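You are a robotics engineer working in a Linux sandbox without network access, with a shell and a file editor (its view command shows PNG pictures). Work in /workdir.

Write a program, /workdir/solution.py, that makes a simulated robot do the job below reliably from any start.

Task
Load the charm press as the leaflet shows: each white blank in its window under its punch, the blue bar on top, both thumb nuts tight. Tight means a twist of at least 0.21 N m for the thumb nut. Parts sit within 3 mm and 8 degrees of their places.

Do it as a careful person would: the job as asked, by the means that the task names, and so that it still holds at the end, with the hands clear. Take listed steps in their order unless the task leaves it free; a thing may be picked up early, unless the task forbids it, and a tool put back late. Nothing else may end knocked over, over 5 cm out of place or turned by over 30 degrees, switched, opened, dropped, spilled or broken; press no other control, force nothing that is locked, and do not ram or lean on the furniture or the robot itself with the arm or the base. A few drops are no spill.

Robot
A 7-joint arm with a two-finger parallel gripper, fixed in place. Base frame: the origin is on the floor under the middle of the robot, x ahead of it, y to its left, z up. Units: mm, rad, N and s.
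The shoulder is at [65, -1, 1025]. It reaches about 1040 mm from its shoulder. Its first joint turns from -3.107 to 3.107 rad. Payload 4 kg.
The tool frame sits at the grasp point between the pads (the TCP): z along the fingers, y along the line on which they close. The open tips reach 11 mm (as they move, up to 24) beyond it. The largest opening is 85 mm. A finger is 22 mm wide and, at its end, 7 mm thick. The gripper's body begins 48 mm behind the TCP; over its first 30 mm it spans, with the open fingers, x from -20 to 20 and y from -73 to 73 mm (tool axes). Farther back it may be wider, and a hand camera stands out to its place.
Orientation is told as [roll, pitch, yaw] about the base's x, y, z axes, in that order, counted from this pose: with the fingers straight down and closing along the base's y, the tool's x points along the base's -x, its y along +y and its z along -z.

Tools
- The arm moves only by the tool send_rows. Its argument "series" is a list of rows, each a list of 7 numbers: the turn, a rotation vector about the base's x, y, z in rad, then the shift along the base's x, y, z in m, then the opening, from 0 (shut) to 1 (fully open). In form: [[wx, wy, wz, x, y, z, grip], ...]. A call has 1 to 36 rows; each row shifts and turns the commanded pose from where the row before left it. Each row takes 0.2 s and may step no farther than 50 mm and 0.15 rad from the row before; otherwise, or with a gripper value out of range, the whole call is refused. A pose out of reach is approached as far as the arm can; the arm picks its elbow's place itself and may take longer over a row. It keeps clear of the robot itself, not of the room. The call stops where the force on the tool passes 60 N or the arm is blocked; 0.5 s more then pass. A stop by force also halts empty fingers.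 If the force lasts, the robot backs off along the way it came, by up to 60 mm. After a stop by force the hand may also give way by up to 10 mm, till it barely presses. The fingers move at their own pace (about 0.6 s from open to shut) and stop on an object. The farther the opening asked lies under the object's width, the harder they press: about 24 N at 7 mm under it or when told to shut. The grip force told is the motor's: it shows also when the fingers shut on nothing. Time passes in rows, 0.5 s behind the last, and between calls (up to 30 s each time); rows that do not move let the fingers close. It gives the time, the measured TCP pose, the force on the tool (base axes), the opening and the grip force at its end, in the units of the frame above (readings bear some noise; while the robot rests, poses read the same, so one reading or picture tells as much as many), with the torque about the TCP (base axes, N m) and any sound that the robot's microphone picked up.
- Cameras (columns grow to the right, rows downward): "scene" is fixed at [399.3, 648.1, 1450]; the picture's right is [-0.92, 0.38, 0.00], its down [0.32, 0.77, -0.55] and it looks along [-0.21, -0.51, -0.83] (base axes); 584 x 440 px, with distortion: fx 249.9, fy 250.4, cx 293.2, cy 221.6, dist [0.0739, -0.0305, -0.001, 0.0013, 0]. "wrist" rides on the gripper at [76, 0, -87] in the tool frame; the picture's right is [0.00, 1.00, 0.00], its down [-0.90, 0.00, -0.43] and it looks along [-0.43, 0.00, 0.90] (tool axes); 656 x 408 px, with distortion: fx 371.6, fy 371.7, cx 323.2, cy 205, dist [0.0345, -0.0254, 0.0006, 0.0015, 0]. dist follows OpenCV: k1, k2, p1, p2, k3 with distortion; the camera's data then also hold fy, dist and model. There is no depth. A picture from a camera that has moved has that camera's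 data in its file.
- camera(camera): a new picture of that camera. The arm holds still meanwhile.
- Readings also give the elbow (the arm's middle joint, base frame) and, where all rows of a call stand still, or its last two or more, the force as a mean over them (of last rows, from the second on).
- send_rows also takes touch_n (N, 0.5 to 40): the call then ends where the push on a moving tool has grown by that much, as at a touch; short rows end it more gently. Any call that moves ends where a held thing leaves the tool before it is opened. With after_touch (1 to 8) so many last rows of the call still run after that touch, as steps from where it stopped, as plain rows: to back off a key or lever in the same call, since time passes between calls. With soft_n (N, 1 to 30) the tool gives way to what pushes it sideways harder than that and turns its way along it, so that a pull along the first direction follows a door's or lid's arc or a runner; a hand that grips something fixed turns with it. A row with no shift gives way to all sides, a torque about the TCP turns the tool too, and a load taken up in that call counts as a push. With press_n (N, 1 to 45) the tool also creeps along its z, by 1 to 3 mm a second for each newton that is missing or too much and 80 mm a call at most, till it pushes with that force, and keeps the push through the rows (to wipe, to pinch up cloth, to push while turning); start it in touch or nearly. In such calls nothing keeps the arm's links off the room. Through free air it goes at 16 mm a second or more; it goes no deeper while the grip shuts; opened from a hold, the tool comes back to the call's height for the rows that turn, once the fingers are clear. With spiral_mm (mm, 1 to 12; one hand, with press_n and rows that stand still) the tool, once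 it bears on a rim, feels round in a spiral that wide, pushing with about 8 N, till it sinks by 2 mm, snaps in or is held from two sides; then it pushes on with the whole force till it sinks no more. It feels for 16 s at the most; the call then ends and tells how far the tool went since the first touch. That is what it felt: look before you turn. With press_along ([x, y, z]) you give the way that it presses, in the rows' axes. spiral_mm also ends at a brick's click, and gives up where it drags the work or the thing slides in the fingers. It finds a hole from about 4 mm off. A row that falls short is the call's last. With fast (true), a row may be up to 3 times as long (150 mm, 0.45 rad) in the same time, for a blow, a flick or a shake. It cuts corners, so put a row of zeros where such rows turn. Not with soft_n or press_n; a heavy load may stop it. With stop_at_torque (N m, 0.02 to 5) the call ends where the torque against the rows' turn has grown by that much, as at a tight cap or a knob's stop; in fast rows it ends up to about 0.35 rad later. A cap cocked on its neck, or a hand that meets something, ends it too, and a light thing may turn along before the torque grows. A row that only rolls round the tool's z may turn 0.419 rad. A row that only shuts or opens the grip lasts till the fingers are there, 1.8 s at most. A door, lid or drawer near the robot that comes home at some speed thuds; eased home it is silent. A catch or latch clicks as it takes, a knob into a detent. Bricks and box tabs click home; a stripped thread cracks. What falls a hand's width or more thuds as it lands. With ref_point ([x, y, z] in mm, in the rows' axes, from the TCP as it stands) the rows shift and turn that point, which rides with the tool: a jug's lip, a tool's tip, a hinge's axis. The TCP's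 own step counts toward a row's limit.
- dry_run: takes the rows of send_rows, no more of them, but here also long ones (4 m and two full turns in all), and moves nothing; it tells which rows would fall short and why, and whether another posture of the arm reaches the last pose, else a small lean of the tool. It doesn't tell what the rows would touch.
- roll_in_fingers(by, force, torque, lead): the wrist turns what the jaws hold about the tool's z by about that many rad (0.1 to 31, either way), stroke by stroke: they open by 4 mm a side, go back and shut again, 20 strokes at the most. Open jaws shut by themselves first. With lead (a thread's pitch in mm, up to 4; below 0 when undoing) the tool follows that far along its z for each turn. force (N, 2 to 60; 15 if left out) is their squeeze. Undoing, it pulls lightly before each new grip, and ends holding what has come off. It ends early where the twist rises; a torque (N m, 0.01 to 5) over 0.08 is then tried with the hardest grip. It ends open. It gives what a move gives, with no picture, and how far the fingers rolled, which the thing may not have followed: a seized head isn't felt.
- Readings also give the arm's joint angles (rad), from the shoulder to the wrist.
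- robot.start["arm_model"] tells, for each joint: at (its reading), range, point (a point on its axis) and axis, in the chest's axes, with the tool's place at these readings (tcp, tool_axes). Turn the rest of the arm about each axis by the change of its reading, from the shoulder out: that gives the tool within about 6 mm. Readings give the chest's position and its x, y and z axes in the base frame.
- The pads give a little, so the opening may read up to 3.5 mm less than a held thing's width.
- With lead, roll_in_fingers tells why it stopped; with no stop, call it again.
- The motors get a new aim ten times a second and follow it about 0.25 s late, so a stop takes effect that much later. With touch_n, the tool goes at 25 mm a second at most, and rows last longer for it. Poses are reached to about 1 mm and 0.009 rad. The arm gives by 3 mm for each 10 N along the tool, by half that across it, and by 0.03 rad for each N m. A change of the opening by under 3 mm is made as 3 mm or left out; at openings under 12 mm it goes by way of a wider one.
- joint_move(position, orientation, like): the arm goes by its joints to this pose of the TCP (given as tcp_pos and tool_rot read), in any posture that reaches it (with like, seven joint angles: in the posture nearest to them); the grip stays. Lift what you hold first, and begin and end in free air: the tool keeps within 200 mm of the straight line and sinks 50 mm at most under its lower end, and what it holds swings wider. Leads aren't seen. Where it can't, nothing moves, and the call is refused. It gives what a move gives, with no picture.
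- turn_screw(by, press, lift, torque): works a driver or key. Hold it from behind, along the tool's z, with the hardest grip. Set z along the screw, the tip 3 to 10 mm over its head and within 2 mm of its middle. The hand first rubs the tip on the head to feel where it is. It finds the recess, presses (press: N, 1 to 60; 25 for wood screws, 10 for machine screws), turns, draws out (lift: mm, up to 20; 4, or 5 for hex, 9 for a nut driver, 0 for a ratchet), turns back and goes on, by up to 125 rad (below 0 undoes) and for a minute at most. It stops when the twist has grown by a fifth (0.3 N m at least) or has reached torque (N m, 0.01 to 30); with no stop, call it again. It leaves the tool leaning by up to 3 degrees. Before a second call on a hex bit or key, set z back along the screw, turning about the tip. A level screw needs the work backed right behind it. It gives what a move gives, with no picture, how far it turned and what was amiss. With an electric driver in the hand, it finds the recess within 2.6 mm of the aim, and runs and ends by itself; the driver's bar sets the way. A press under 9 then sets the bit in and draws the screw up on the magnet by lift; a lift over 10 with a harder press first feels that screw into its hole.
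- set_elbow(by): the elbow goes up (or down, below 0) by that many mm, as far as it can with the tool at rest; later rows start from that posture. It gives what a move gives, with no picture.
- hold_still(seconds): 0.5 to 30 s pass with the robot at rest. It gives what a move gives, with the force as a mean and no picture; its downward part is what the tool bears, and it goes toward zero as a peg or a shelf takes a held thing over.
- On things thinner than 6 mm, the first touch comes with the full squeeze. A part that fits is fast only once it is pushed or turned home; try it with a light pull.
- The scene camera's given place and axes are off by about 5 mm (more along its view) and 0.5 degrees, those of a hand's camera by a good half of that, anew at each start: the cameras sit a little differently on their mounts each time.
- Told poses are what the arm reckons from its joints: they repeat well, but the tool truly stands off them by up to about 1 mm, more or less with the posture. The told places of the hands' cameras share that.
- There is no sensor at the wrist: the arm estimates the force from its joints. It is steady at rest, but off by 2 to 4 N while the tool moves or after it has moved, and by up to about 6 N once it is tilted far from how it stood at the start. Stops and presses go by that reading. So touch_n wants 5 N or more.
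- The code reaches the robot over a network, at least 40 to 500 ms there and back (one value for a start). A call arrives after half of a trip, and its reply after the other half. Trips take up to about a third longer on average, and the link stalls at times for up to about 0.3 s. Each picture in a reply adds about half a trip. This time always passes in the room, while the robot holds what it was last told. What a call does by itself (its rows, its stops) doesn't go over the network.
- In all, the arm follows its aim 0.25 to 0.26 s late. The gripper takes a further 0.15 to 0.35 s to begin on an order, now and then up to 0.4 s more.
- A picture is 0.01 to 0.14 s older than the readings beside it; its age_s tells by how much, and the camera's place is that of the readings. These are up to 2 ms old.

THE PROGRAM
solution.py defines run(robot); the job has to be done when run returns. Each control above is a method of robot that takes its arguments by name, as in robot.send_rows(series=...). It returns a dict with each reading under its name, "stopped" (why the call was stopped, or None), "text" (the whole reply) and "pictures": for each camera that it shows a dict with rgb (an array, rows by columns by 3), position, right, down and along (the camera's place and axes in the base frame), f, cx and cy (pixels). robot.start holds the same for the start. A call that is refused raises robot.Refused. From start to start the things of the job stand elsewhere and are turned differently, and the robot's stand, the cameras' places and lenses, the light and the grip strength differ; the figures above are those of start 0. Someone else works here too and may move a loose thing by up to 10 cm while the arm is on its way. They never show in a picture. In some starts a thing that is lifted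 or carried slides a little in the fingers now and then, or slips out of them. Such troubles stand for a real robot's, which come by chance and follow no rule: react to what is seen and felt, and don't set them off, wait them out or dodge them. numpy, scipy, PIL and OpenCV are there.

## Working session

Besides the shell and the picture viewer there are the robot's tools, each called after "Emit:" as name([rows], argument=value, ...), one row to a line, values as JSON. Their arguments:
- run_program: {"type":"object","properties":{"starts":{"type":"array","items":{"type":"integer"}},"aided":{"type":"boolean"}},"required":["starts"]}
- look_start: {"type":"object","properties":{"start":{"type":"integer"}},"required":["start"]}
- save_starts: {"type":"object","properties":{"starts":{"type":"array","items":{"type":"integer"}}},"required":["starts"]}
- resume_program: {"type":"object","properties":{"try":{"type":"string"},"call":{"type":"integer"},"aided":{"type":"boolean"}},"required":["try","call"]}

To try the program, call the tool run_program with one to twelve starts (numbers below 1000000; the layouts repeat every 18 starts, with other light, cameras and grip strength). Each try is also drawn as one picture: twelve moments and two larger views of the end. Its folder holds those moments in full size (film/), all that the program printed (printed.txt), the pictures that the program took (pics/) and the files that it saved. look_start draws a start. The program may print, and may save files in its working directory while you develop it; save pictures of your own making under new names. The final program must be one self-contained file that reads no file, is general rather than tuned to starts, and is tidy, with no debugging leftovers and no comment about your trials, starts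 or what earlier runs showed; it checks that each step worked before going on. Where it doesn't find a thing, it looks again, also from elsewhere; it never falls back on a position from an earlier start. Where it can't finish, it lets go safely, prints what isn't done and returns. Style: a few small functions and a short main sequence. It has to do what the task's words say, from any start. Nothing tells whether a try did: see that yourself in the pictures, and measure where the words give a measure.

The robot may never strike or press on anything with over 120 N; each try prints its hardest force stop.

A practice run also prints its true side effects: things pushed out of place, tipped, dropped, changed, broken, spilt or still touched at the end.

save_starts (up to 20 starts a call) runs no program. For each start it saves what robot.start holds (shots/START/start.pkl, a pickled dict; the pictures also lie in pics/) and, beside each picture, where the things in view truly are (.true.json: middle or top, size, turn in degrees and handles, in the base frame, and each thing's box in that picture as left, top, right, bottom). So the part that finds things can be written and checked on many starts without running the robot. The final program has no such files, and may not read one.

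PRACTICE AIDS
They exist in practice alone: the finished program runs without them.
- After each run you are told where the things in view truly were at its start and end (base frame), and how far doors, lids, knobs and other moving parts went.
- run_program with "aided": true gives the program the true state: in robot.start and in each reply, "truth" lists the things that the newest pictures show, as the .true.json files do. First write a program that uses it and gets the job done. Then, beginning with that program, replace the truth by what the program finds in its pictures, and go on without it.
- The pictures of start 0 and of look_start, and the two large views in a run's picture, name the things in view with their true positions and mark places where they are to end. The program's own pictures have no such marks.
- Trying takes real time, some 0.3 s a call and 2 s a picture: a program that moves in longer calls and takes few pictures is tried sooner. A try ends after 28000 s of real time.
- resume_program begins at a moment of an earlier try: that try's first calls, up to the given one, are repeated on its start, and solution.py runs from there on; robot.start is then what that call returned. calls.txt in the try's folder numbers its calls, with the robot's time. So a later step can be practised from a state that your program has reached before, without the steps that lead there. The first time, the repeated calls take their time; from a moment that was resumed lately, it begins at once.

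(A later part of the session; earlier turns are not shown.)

Emit:
run_program(starts=[53,54,55,56,57,58,59,60,61,62,63,64])

```text
start 53: the program ran to its end; ended at 985 s after 423 calls; force stops 0; side effects: none; picture: runs/019_start53/film.png
truly, at the start (base frame, mm): anvil pad middle [507.0, 388.0, 741.0], turned -129.0 degrees; die plate middle [676.0, 221.0, 742.0], turned -78.0 degrees; heart blank middle [618.0, 452.0, 739.0], turned 135.0 degrees; heart punch middle [438.0, 140.0, 746.0], turned 62.0 degrees; bear blank middle [398.0, 333.0, 739.0], turned -68.0 degrees; bear punch middle [659.0, 57.0, 746.0], turned 138.0 degrees; star blank middle [421.0, 254.0, 739.0], turned -79.0 degrees; star punch middle [527.0, -165.0, 746.0], turned -152.0 degrees; clamp bar middle [647.0, -119.0, 741.0], turned 92.0 degrees; thumb nut middle [516.0, -61.0, 742.0], turned 23.0 degrees; thumb nut middle [370.0, 49.0, 742.0], turned 71.0 degrees
truly, at the end (base frame, mm): anvil pad middle [564.0, 150.0, 753.0], turned -90.0 degrees; die plate middle [563.0, 150.0, 766.0], turned -90.0 degrees; bear punch middle [565.0, 150.0, 779.0], turned -90.0 degrees; star punch middle [565.0, 100.0, 779.0], turned -91.0 degrees; clamp bar middle [563.0, 150.0, 796.0], turned -90.0 degrees; thumb nut middle [563.0, 61.0, 809.0], turned 51.0 degrees; thumb nut middle [563.0, 239.0, 809.0], turned 23.0 degrees; leaflet middle [881.0, 112.0, 868.0], turned -91.0 degrees
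The press is loaded; its thumb nuts withstand 0.58 and 0.40 N m.

start 54: the program ran to its end; ended at 1013 s after 423 calls; force stops 0; side effects: none; picture: runs/019_start54/film.png
truly, at the start (base frame, mm): anvil pad middle [576.0, 518.0, 741.0], turned 170.0 degrees; die plate middle [719.0, 295.0, 742.0], turned 98.0 degrees; heart blank middle [453.0, 486.0, 739.0], turned -124.0 degrees; heart punch middle [574.0, -103.0, 746.0], turned 42.0 degrees; bear blank middle [438.0, 194.0, 739.0], turned -77.0 degrees; bear punch middle [592.0, 10.0, 746.0], turned -51.0 degrees; star blank middle [617.0, 353.0, 739.0], turned -57.0 degrees; star punch middle [460.0, 76.0, 746.0], turned -176.0 degrees; clamp bar middle [665.0, -38.0, 741.0], turned -86.0 degrees; thumb nut middle [482.0, -37.0, 742.0], turned -138.0 degrees; thumb nut middle [544.0, 139.0, 742.0], turned -104.0 degrees
truly, at the end (base frame, mm): anvil pad middle [614.0, 201.0, 753.0], turned 90.0 degrees; die plate middle [614.0, 200.0, 766.0], turned -90.0 degrees; heart punch middle [613.0, 252.0, 779.0], turned -92.0 degrees; bear punch middle [615.0, 200.0, 779.0], turned -90.0 degrees; star punch middle [614.0, 148.0, 779.0], turned -162.0 degrees; clamp bar middle [614.0, 200.0, 796.0], turned -90.0 degrees; thumb nut middle [613.0, 289.0, 809.0], turned -139.0 degrees; thumb nut middle [613.0, 111.0, 808.0], turned -133.0 degrees; leaflet middle [935.0, 175.0, 868.0], turned -90.0 degrees
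The press is loaded; its thumb nuts withstand 0.42 and 0.46 N m.

start 55: the program ran to its end; ended at 1026 s after 448 calls; force stops 0; side effects: none; picture: runs/019_start55/film.png
truly, at the start (base frame, mm): anvil pad middle [708.0, 279.0, 741.0], turned -97.0 degrees; die plate middle [788.0, 79.0, 742.0], turned -66.0 degrees; heart blank middle [529.0, 14.0, 739.0], turned -125.0 degrees; heart punch middle [804.0, -69.0, 746.0], turned -178.0 degrees; bear blank middle [520.0, 274.0, 739.0], turned -3.0 degrees; bear punch middle [531.0, -82.0, 746.0], turned 166.0 degrees; star blank middle [589.0, 102.0, 739.0], turned -59.0 degrees; star punch middle [544.0, -190.0, 746.0], turned 166.0 degrees; clamp bar middle [760.0, -191.0, 741.0], turned -163.0 degrees; thumb nut middle [635.0, -275.0, 742.0], turned -98.0 degrees; thumb nut middle [594.0, 0.0, 742.0], turned 100.0 degrees
truly, at the end (base frame, mm): anvil pad middle [664.0, 50.0, 753.0], turned -90.0 degrees; die plate middle [663.0, 50.0, 766.0], turned -90.0 degrees; heart punch middle [662.0, 102.0, 779.0], turned -90.0 degrees; bear punch middle [665.0, 50.0, 779.0], turned -90.0 degrees; star punch middle [666.0, 0.0, 779.0], turned -89.0 degrees; clamp bar middle [663.0, 50.0, 796.0], turned -90.0 degrees; thumb nut middle [663.0, 139.0, 809.0], turned -101.0 degrees; thumb nut middle [663.0, -39.0, 809.0], turned 95.0 degrees; leaflet middle [995.0, 8.0, 868.0], turned -86.0 degrees
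The thumb nut slipped out of the fingers.
Trying again, as the thumb nut is not in its seat.
The press is loaded; its thumb nuts withstand 0.28 and 0.38 N m.

start 56: the program ran to its end; ended at 1088 s after 427 calls; force stops 0; side effects: none; picture: runs/019_start56/film.png
truly, at the start (base frame, mm): anvil pad middle [584.0, 442.0, 741.0], turned -6.0 degrees; die plate middle [649.0, 241.0, 742.0], turned -83.0 degrees; heart blank middle [434.0, 412.0, 739.0], turned -2.0 degrees; heart punch middle [469.0, 123.0, 746.0], turned -167.0 degrees; bear blank middle [502.0, 48.0, 739.0], turned 149.0 degrees; bear punch middle [449.0, 205.0, 746.0], turned -123.0 degrees; star blank middle [467.0, 281.0, 739.0], turned -120.0 degrees; star punch middle [523.0, -80.0, 746.0], turned -44.0 degrees; clamp bar middle [674.0, 14.0, 741.0], turned 113.0 degrees; thumb nut middle [410.0, -62.0, 742.0], turned 50.0 degrees; thumb nut middle [634.0, -128.0, 742.0], turned 110.0 degrees
truly, at the end (base frame, mm): anvil pad middle [564.0, 201.0, 753.0], turned 90.0 degrees; die plate middle [563.0, 200.0, 766.0], turned -90.0 degrees; heart punch middle [563.0, 252.0, 779.0], turned -91.0 degrees; bear punch middle [565.0, 200.0, 779.0], turned -90.0 degrees; star punch middle [563.0, 151.0, 779.0], turned 54.0 degrees; clamp bar middle [563.0, 200.0, 796.0], turned -90.0 degrees; thumb nut middle [563.0, 111.0, 808.0], turned -18.0 degrees; thumb nut middle [563.0, 289.0, 809.0], turned 104.0 degrees; leaflet middle [856.0, 274.0, 868.0], turned -94.0 degrees
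The press is loaded; its thumb nuts withstand 0.63 and 0.43 N m.

start 57: the program ran to its end; ended at 968 s after 436 calls; force stops 0; side effects: none; picture: runs/019_start57/film.png
truly, at the start (base frame, mm): anvil pad middle [530.0, 437.0, 741.0], turned 49.0 degrees; die plate middle [695.0, 256.0, 742.0], turned -81.0 degrees; heart blank middle [461.0, 205.0, 739.0], turned -146.0 degrees; heart punch middle [573.0, -84.0, 746.0], turned 113.0 degrees; bear blank middle [539.0, 192.0, 739.0], turned -45.0 degrees; bear punch middle [523.0, 40.0, 746.0], turned -135.0 degrees; star blank middle [536.0, 272.0, 739.0], turned -102.0 degrees; star punch middle [505.0, 123.0, 746.0], turned 100.0 degrees; clamp bar middle [745.0, 15.0, 741.0], turned -90.0 degrees; thumb nut middle [572.0, -236.0, 742.0], turned -177.0 degrees; thumb nut middle [585.0, -145.0, 742.0], turned 78.0 degrees
truly, at the end (base frame, mm): anvil pad middle [614.0, 150.0, 753.0], turned 90.0 degrees; die plate middle [613.0, 150.0, 766.0], turned -90.0 degrees; heart punch middle [612.0, 202.0, 779.0], turned -90.0 degrees; bear punch middle [615.0, 150.0, 779.0], turned -90.0 degrees; star punch middle [612.0, 98.0, 779.0], turned 126.0 degrees; clamp bar middle [613.0, 150.0, 796.0], turned -90.0 degrees; thumb nut middle [613.0, 239.0, 809.0], turned -163.0 degrees; thumb nut middle [613.0, 61.0, 809.0], turned 83.0 degrees; leaflet middle [916.0, 207.0, 868.0], turned -98.0 degrees
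The press is loaded; its thumb nuts withstand 0.40 and 0.45 N m.

start 58: the program ran to its end; ended at 1038 s after 442 calls; force stops 0; side effects: none; picture: runs/019_start58/film.png
truly, at the start (base frame, mm): anvil pad middle [600.0, 346.0, 741.0], turned 12.0 degrees; die plate middle [792.0, 241.0, 742.0], turned -84.0 degrees; heart blank middle [523.0, 429.0, 739.0], turned 108.0 degrees; heart punch middle [755.0, 89.0, 746.0], turned -62.0 degrees; bear blank middle [581.0, 145.0, 739.0], turned -137.0 degrees; bear punch middle [543.0, -321.0, 746.0], turned -153.0 degrees; star blank middle [503.0, 170.0, 739.0], turned -87.0 degrees; star punch middle [496.0, -146.0, 746.0], turned 17.0 degrees; clamp bar middle [702.0, -104.0, 741.0], turned 169.0 degrees; thumb nut middle [559.0, -141.0, 742.0], turned -84.0 degrees; thumb nut middle [654.0, -227.0, 742.0], turned -119.0 degrees
truly, at the end (base frame, mm): anvil pad middle [663.0, 99.0, 753.0], turned 90.0 degrees; die plate middle [663.0, 100.0, 766.0], turned -90.0 degrees; heart punch middle [663.0, 151.0, 779.0], turned -90.0 degrees; bear punch middle [665.0, 100.0, 779.0], turned -90.0 degrees; star punch middle [663.0, 51.0, 779.0], turned 54.0 degrees; clamp bar middle [663.0, 99.0, 796.0], turned -90.0 degrees; thumb nut middle [663.0, 11.0, 808.0], turned -127.0 degrees; thumb nut middle [663.0, 189.0, 809.0], turned -114.0 degrees; leaflet middle [996.0, 93.0, 868.0], turned -101.0 degrees
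Trying again, as the fingers missed the star blank.
The press is loaded; its thumb nuts withstand 0.40 and 0.48 N m.

start 59: the program ran to its end; ended at 1090 s after 439 calls; force stops 0; side effects: none; picture: runs/019_start59/film.png
truly, at the start (base frame, mm): anvil pad middle [656.0, 360.0, 741.0], turned 124.0 degrees; die plate middle [738.0, 162.0, 742.0], turned 89.0 degrees; heart blank middle [548.0, 484.0, 739.0], turned -71.0 degrees; heart punch middle [546.0, -120.0, 746.0], turned -74.0 degrees; bear blank middle [514.0, 335.0, 739.0], turned 179.0 degrees; bear punch middle [542.0, -262.0, 746.0], turned -1.0 degrees; star blank middle [533.0, 251.0, 739.0], turned -91.0 degrees; star punch middle [645.0, -89.0, 746.0], turned -129.0 degrees; clamp bar middle [548.0, 66.0, 741.0], turned -59.0 degrees; thumb nut middle [773.0, 2.0, 742.0], turned 163.0 degrees; thumb nut middle [738.0, -157.0, 742.0], turned 25.0 degrees
truly, at the end (base frame, mm): anvil pad middle [663.0, 100.0, 753.0], turned -90.0 degrees; die plate middle [663.0, 100.0, 766.0], turned -90.0 degrees; heart punch middle [663.0, 151.0, 779.0], turned -90.0 degrees; bear punch middle [665.0, 100.0, 779.0], turned -90.0 degrees; star punch middle [666.0, 49.0, 779.0], turned -90.0 degrees; clamp bar middle [663.0, 100.0, 796.0], turned -90.0 degrees; thumb nut middle [663.0, 11.0, 809.0], turned -135.0 degrees; thumb nut middle [663.0, 189.0, 809.0], turned 32.0 degrees; leaflet middle [979.0, 75.0, 868.0], turned -85.0 degrees
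Trying again, as the fingers missed the heart blank.
The press is loaded; its thumb nuts withstand 0.61 and 0.48 N m.

start 60: the program ran to its end; ended at 970 s after 426 calls; force stops 0; side effects: none; picture: runs/019_start60/film.png
truly, at the start (base frame, mm): anvil pad middle [617.0, 506.0, 741.0], turned -119.0 degrees; die plate middle [628.0, 300.0, 742.0], turned -83.0 degrees; heart blank middle [442.0, 464.0, 739.0], turned 94.0 degrees; heart punch middle [469.0, 19.0, 746.0], turned 72.0 degrees; bear blank middle [344.0, 438.0, 739.0], turned -7.0 degrees; bear punch middle [420.0, 242.0, 746.0], turned -94.0 degrees; star blank middle [522.0, 407.0, 739.0], turned -96.0 degrees; star punch middle [385.0, 143.0, 746.0], turned -106.0 degrees; clamp bar middle [614.0, -13.0, 741.0], turned -91.0 degrees; thumb nut middle [359.0, 254.0, 742.0], turned 0.0 degrees; thumb nut middle [430.0, -136.0, 742.0], turned 145.0 degrees; leaflet middle [822.0, 208.0, 868.0], turned -85.0 degrees
truly, at the end (base frame, mm): anvil pad middle [514.0, 250.0, 753.0], turned -90.0 degrees; die plate middle [513.0, 250.0, 766.0], turned -90.0 degrees; heart punch middle [513.0, 301.0, 779.0], turned -90.0 degrees; bear punch middle [515.0, 250.0, 779.0], turned -90.0 degrees; star punch middle [516.0, 199.0, 779.0], turned -90.0 degrees; clamp bar middle [514.0, 250.0, 796.0], turned -90.0 degrees; thumb nut middle [513.0, 161.0, 808.0], turned -80.0 degrees; thumb nut middle [513.0, 339.0, 809.0], turned 176.0 degrees; leaflet middle [822.0, 208.0, 868.0], turned -85.0 degrees
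The press is loaded; its thumb nuts withstand 0.49 and 0.66 N m.

start 61: the program ran to its end; ended at 1028 s after 442 calls; force stops 0; side effects: none; picture: runs/019_start61/film.png
truly, at the start (base frame, mm): anvil pad middle [506.0, 387.0, 741.0], turned 89.0 degrees; die plate middle [632.0, 412.0, 742.0], turned 98.0 degrees; heart blank middle [448.0, 548.0, 739.0], turned 111.0 degrees; heart punch middle [530.0, -107.0, 746.0], turned -109.0 degrees; bear blank middle [395.0, 254.0, 739.0], turned -129.0 degrees; bear punch middle [450.0, 175.0, 746.0], turned -116.0 degrees; star blank middle [474.0, 245.0, 739.0], turned -78.0 degrees; star punch middle [644.0, -144.0, 746.0], turned 145.0 degrees; clamp bar middle [702.0, 171.0, 741.0], turned -90.0 degrees; thumb nut middle [415.0, 31.0, 742.0], turned -20.0 degrees; thumb nut middle [632.0, -26.0, 742.0], turned -124.0 degrees
truly, at the end (base frame, mm): anvil pad middle [564.0, 200.0, 753.0], turned 90.0 degrees; die plate middle [563.0, 200.0, 766.0], turned -90.0 degrees; bear punch middle [565.0, 200.0, 779.0], turned -89.0 degrees; star punch middle [565.0, 147.0, 779.0], turned -162.0 degrees; clamp bar middle [563.0, 200.0, 796.0], turned -90.0 degrees; thumb nut middle [563.0, 111.0, 808.0], turned -64.0 degrees; thumb nut middle [563.0, 289.0, 809.0], turned -133.0 degrees; leaflet middle [866.0, 150.0, 868.0], turned -94.0 degrees
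Trying again, as the fingers missed the die plate.
The press is loaded; its thumb nuts withstand 0.52 and 0.62 N m.

start 62: the program ran to its end; ended at 943 s after 430 calls; force stops 0; side effects: none; picture: runs/019_start62/film.png
truly, at the start (base frame, mm): anvil pad middle [553.0, 391.0, 741.0], turned 152.0 degrees; die plate middle [550.0, 285.0, 742.0], turned 176.0 degrees; heart blank middle [353.0, 367.0, 739.0], turned -100.0 degrees; heart punch middle [442.0, -47.0, 746.0], turned 152.0 degrees; bear blank middle [362.0, 296.0, 739.0], turned -103.0 degrees; bear punch middle [390.0, 115.0, 746.0], turned -147.0 degrees; star blank middle [447.0, 214.0, 739.0], turned -90.0 degrees; star punch middle [347.0, -56.0, 746.0], turned -59.0 degrees; clamp bar middle [554.0, -223.0, 741.0], turned -100.0 degrees; thumb nut middle [480.0, -196.0, 742.0], turned 163.0 degrees; thumb nut middle [424.0, -184.0, 742.0], turned -116.0 degrees; bear ear middle [403.0, 535.0, 745.0], turned -90.0 degrees; bear ear middle [403.0, 600.0, 745.0], turned -90.0 degrees
truly, at the end (base frame, mm): die plate middle [513.0, 100.0, 766.0], turned -90.0 degrees; bear punch middle [515.0, 100.0, 779.0], turned -90.0 degrees; star punch middle [515.0, 51.0, 779.0], turned -18.0 degrees; clamp bar middle [514.0, 100.0, 796.0], turned -90.0 degrees; thumb nut middle [513.0, 189.0, 809.0], turned 162.0 degrees; thumb nut middle [513.0, 11.0, 808.0], turned -138.0 degrees; leaflet middle [835.0, 138.0, 868.0], turned -94.0 degrees
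Trying again, as the anvil pad does not lie where it was seen.
The press is loaded; its thumb nuts withstand 0.53 and 0.49 N m.

start 63: the program ran to its end; ended at 1147 s after 478 calls; force stops 0; side effects: none; picture: runs/019_start63/film.png
truly, at the start (base frame, mm): anvil pad middle [631.0, 396.0, 741.0], turned -4.0 degrees; die plate middle [797.0, 255.0, 742.0], turned -89.0 degrees; heart blank middle [592.0, 103.0, 739.0], turned 10.0 degrees; heart punch middle [623.0, -69.0, 746.0], turned -40.0 degrees; bear blank middle [599.0, 511.0, 739.0], turned 180.0 degrees; bear punch middle [567.0, -151.0, 746.0], turned -174.0 degrees; star blank middle [522.0, 271.0, 739.0], turned -90.0 degrees; star punch middle [532.0, 21.0, 746.0], turned 18.0 degrees; clamp bar middle [738.0, 11.0, 741.0], turned 63.0 degrees; thumb nut middle [509.0, -118.0, 742.0], turned -169.0 degrees; thumb nut middle [547.0, -223.0, 742.0], turned 113.0 degrees
truly, at the end (base frame, mm): anvil pad middle [664.0, 150.0, 753.0], turned 90.0 degrees; die plate middle [664.0, 150.0, 766.0], turned -90.0 degrees; heart punch middle [663.0, 201.0, 779.0], turned -90.0 degrees; bear punch middle [665.0, 149.0, 779.0], turned -90.0 degrees; clamp bar middle [663.0, 150.0, 796.0], turned -90.0 degrees; thumb nut middle [663.0, 239.0, 809.0], turned -162.0 degrees; thumb nut middle [663.0, 61.0, 809.0], turned 130.0 degrees; leaflet middle [947.0, 280.0, 868.0], turned -88.0 degrees; party hat middle [658.0, 585.0, 753.0], turned -90.0 degrees; bear ear middle [553.0, 585.0, 745.0], turned -90.0 degrees
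The thumb nut slipped out of the fingers.
Trying again, as the thumb nut is not in its seat.
The press is loaded; its thumb nuts withstand 0.46 and 0.24 N m.

start 64: the program ran to its end; ended at 986 s after 409 calls; force stops 0; side effects: none; picture: runs/019_start64/film.png
truly, at the start (base frame, mm): anvil pad middle [496.0, 464.0, 741.0], turned 80.0 degrees; die plate middle [627.0, 352.0, 742.0], turned 86.0 degrees; heart blank middle [368.0, 430.0, 739.0], turned -136.0 degrees; heart punch middle [446.0, 146.0, 746.0], turned -67.0 degrees; bear blank middle [340.0, 244.0, 739.0], turned 71.0 degrees; bear punch middle [366.0, 80.0, 746.0], turned -16.0 degrees; star blank middle [459.0, 311.0, 739.0], turned -109.0 degrees; star punch middle [424.0, -7.0, 746.0], turned 176.0 degrees; clamp bar middle [597.0, 28.0, 741.0], turned -112.0 degrees; thumb nut middle [634.0, -121.0, 742.0], turned -154.0 degrees; thumb nut middle [503.0, -55.0, 742.0], turned -102.0 degrees; leaflet middle [789.0, 59.0, 868.0], turned -91.0 degrees
truly, at the end (base frame, mm): anvil pad middle [514.0, 149.0, 753.0], turned 90.0 degrees; die plate middle [513.0, 150.0, 766.0], turned -90.0 degrees; heart punch middle [512.0, 201.0, 779.0], turned -90.0 degrees; bear punch middle [515.0, 149.0, 779.0], turned -90.0 degrees; star punch middle [515.0, 98.0, 779.0], turned -162.0 degrees; clamp bar middle [513.0, 150.0, 796.0], turned -90.0 degrees; thumb nut middle [513.0, 239.0, 809.0], turned -69.0 degrees; thumb nut middle [513.0, 61.0, 809.0], turned -69.0 degrees; leaflet middle [789.0, 59.0, 868.0], turned -91.0 degrees; party hat middle [508.0, 585.0, 753.0], turned -90.0 degrees; bear ear middle [403.0, 585.0, 745.0], turned -90.0 degrees
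Trying again, as the fingers missed the anvil pad.
The press is loaded; its thumb nuts withstand 0.44 and 0.40 N m.
```

```bash
cd /workdir/runs; for s in 55 63; do grep -n -B11 -A26 "TROUBLE the part slipped" 019_start$s/log.txt | cut -c1-175 | grep -v "^[0-9]*-[0-9]* camera" | sed 's/^[0-9]*.//' ; echo; done | head -70
```

```text
   # approach thumb nut 0.80 [ 635.2 -275.4  735.     0.     0.     7.2] hold [  0.    0.   27.    0.    0.  157.5] w 28.7 44.7 turn 2.27 lean [ 0. -0.  0.]
282 > n=4 d=[0.1, 0.2, -79.1] g=44 t 489.2 [ 634.7 -274.1  794.4] F [-0.5  0.8 -0.9] M0.03 w 45.2 ff 0.1  
283 > touch_n=8 n=9 d=[0.0, 0.0, -32.0] g=44 t 491.7 [ 634.9 -274.2  761.6] F [-0.2 -0.6 -0.7] M-0.06 w 45.2 ff 0.0  
284 > n=1 d=[0.0, 0.0, 0.0] g=0 t 493.5 [ 634.9 -274.2  761.8] F [-0.4 -0.4 -0.6] M-0.07 w 29.5 ff 22.7  
   # held thumb nut [-0.1  0.1  0.   0.  -0.   1.4] 0.60
286 > n=2 d=[0.2, -0.5, 25.3] g=0 t 495.0 [ 635.5 -274.7  787.8] F [-0.2  1.3 -1.3] M0.01 w 29.5 ff 23.3  
   # fit follow thumb nut [ 0. -0.  0.  0. -0.  0.] 0.59
288 > n=4 d=[0.0, 0.0, 85.4] g=0 t 496.8 [ 635.  -274.7  872.5] F [ 0.1  0.5 -1.8] M0.09 w 29.5 ff 23.4  
289 > n=15 d=[27.0, 413.1, 0.0] g=0 t 498.9 [647.9 -79.6 872.9] F [-0.1  0.1 -0.8] M-0.05 w 0.0 ff 17.1 STOP heard: thud | row 7: the held thing left the tool; the command
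   # TROUBLE the part slipped out of the fingers
290 > n=9 d=[15.1, 217.3, 0.1] g=85 t 501.4 [662.6 137.5 873.2] F [ 0.   0.2 -0.9] M-0.02 w 85.2 ff 0.0  
   # fit check_seated thumb nut [ 0.6  0.8  0.   0.   0.  -0.1] 0.21
292 > n=2 d=[3.7, -10.5, -0.2] g=0 t 503.3 [666.5 127.  872.8] F [-1.   0.6 -0.4] M-0.02 w 0.0 ff 18.3  
293 > touch_n=9 n=4 d=[0.0, 0.0, -19.0] g=0 t 504.8 [666.3 127.1 853.3] F [-0.1  1.3 -0.1] M0.07 w 0.0 ff 18.3  
294 > touch_n=6 n=9 d=[0.2, -0.8, -13.3] g=0 t 507.3 [666.4 126.3 839.6] F [-0.5  0.5 -0.4] M0.00 w 0.0 ff 18.8  
   # stands_proud thumb nut -inf [-89.7  -0.1  74.    0.    0.  129.9]
   # TROUBLE the thumb nut is not in its seat
295 > n=3 d=[0.0, 0.0, 33.4] g=0 t 508.5 [666.2 126.3 873.2] F [ 0.7  0.2 -0.2] M-0.03 w 0.0 ff 18.6  
296 > n=9 d=[-49.0, 12.8, 131.9] g=85 t 511.1 [ 617.3  138.2 1005.6] F [ 1.8  0.8 -1. ] M-0.09 w 85.2 ff 0.2  
298 > n=12 d=[25.7, -285.8, -132.5] g=85 t 514.6 [ 643.1 -147.5  873. ] F [-0.4  0.2 -0.7] M-0.04 w 85.2 ff 0.0  
   # approach thumb nut 0.79 [ 643.6 -147.3  735.     0.     0.     7.5] hold [  0.    0.   27.    0.    0.  157.5] w 28.7 44.7 turn 2.27 lean [ 0. -0.  0.]
300 > n=4 d=[-0.0, 0.9, -79.0] g=44 t 516.5 [ 643.3 -146.9  793.7] F [ 0.1  0.1 -1.4] M-0.02 w 45.2 ff 0.1  
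301 > touch_n=8 n=9 d=[0.0, 0.0, -32.0] g=44 t 519.0 [ 643.9 -146.8  761.3] F [ 0.1  0.4 -1.8] M0.00 w 45.2 ff 0.1  
302 > n=1 d=[0.0, 0.0, 0.0] g=0 t 520.8 [ 643.5 -146.8  761.1] F [ 0.   0.5 -1.6] M0.00 w 30.0 ff 22.9  
   # held thumb nut [ 1.1  0.1  0.  -0.   0.   0.3] 0.55
304 > n=2 d=[-0.2, -0.0, 25.8] g=0 t 522.3 [ 643.5 -146.6  786.9] F [-0.5 -0.1 -2.1] M0.11 w 30.0 ff 23.4  
   # fit follow thumb nut [ 0. -0.  0. -0. -0.  0.] 0.51
306 > n=4 d=[0.0, 0.0, 86.1] g=0 t 524.1 [ 643.1 -146.8  874.1] F [-1.2  0.9 -1.9] M0.00 w 30.0 ff 23.0  
307 > n=11 d=[20.1, 285.3, 0.0] g=0 t 527.0 [663.6 138.8 873.3] F [ 0.  -0.2 -1.5] M0.00 w 30.0 ff 23.0  
308 > n=2 d=[0.0, 0.0, -10.5] g=0 t 528.0 [663.9 139.1 863.1] F [-0.7  0.1 -0.7] M0.16 w 30.0 ff 22.9  

   # approach thumb nut 0.57 [ 509.6 -118.7  735.     0.     0.     8.3] hold [ -0.    0.   27.    0.    0.  157.5] w 28.7 44.7 turn 2.09 lean [ 0. -0.  0.]
267 > n=4 d=[-1.0, 0.6, -78.7] g=44 t 515.5 [ 508.7 -118.5  794. ] F [ 0.8 -1.3 -0.7] M0.07 w 45.2 ff 0.0  
268 > touch_n=8 n=9 d=[0.0, 0.0, -32.0] g=44 t 518.1 [ 508.5 -118.3  761.7] F [ 0.  -0.3  0.3] M0.21 w 45.2 ff 0.1  
269 > n=1 d=[0.0, 0.0, 0.0] g=0 t 520.0 [ 508.9 -118.3  762.1] F [-1.2 -0.1 -0.6] M0.08 w 29.6 ff 21.0  
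   # held thumb nut [ 0.2  0.  -0.   0.  -0.   1.7] 0.65
271 > n=2 d=[0.1, 0.2, 24.9] g=0 t 521.8 [ 508.7 -118.1  786.8] F [ 0.  -1.2 -1.1] M0.04 w 29.6 ff 20.4  
   # fit follow thumb nut [-0. -0.  0.  0.  0. -0.] 0.58
273 > n=4 d=[0.0, 0.0, 86.1] g=0 t 523.9 [ 508.7 -118.3  873. ] F [-0.5 -0.6 -1. ] M0.09 w 29.6 ff 20.8  
274 > n=9 d=[154.9, 178.4, 0.0] g=0 t 525.9 [626.9  18.8 872.2] F [-0.1 -1.  -1. ] M0.06 w 0.0 ff 15.5 STOP heard: thud | row 6: the held thing left the tool; the commande
   # TROUBLE the part slipped out of the fingers
275 > n=3 d=[37.3, 41.4, 0.8] g=85 t 527.4 [664.1  60.1 873.3] F [-0.2 -1.7  0. ] M0.06 w 85.2 ff 0.1  
   # fit check_seated thumb nut [ 0.2 -0.2  0.   0.   0.  -0. ] 0.20
277 > n=2 d=[0.7, -12.7, 0.7] g=0 t 529.5 [664.9  46.9 874. ] F [ 1.  -0.4  0.2] M0.03 w 0.0 ff 17.1  
278 > touch_n=9 n=4 d=[0.0, 0.0, -19.0] g=0 t 531.1 [664.6  47.1 854.3] F [ 0.1 -0.4 -0.3] M0.16 w 0.0 ff 16.9  
279 > touch_n=6 n=10 d=[1.0, 0.1, -14.3] g=0 t 533.9 [665.6  47.4 840.4] F [-1.3 -0.5 -0.2] M0.15 w 0.0 ff 17.2  
   # stands_proud thumb nut -inf [ 88.8   0.3  74.    0.    0.  120. ]
   # TROUBLE the thumb nut is not in its seat
280 > n=3 d=[0.0, 0.0, 32.6] g=0 t 535.3 [666.1  47.4 873.3] F [-0.6  0.  -1. ] M0.01 w 0.0 ff 16.9  
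281 > n=11 d=[-118.3, -271.5, 0.0] g=85 t 538.4 [ 547.6 -224.4  872.7] F [-0.7  0.3 -0.4] M0.12 w 85.2 ff 0.0  
   # approach thumb nut 0.76 [ 547.2 -223.5  735.     0.     0.    -0.3] hold [  0.    0.   27.    0.    0.  157.5] w 28.7 44.7 turn 2.09 lean [ 0. -0.  0.]
283 > n=4 d=[-0.9, 1.0, -78.8] g=44 t 540.5 [ 546.8 -222.8  793.9] F [ 0.5 -0.6 -0.5] M0.26 w 45.2 ff 0.1  
284 > touch_n=8 n=9 d=[0.0, 0.0, -32.0] g=44 t 543.1 [ 546.7 -222.7  761.5] F [ 0.  -0.3 -0.4] M0.16 w 45.2 ff 0.1  
285 > n=1 d=[0.0, 0.0, 0.0] g=0 t 545.2 [ 546.5 -223.2  761.5] F [-0.3 -0.1 -0.4] M0.15 w 29.6 ff 20.7  
   # held thumb nut [ 0.8  0.   0.  -0.   0.   1.9] 0.61
287 > n=2 d=[-0.1, -0.1, 25.7] g=0 t 547.0 [ 546.7 -222.5  787.4] F [-0.3  0.4 -0.6] M0.04 w 29.6 ff 20.5  
   # fit follow thumb nut [-0. -0.  0.  0. -0.  0.] 0.57
289 > n=4 d=[0.0, 0.0, 85.6] g=0 t 549.0 [ 546.8 -223.1  873.5] F [ 0.5 -0.9 -1.9] M0.02 w 29.6 ff 20.8  
290 > n=12 d=[117.4, 283.5, 0.0] g=0 t 552.2 [663.9  61.  872.9] F [-0.1 -1.4 -1.3] M0.14 w 29.6 ff 20.9  
291 > n=2 d=[0.0, 0.0, -10.5] g=0 t 553.4 [664.2  60.3 862.3] F [-1.1 -1.9 -1.8] M0.15 w 29.6 ff 21.2  
   # fit follow thumb nut [-0.  -0.   0.  -0.  -0.   0.1] 0.53
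   # fit frame_in base [ 0.1 -0.8  0.   0.   0.  -0.1] 0.79
```

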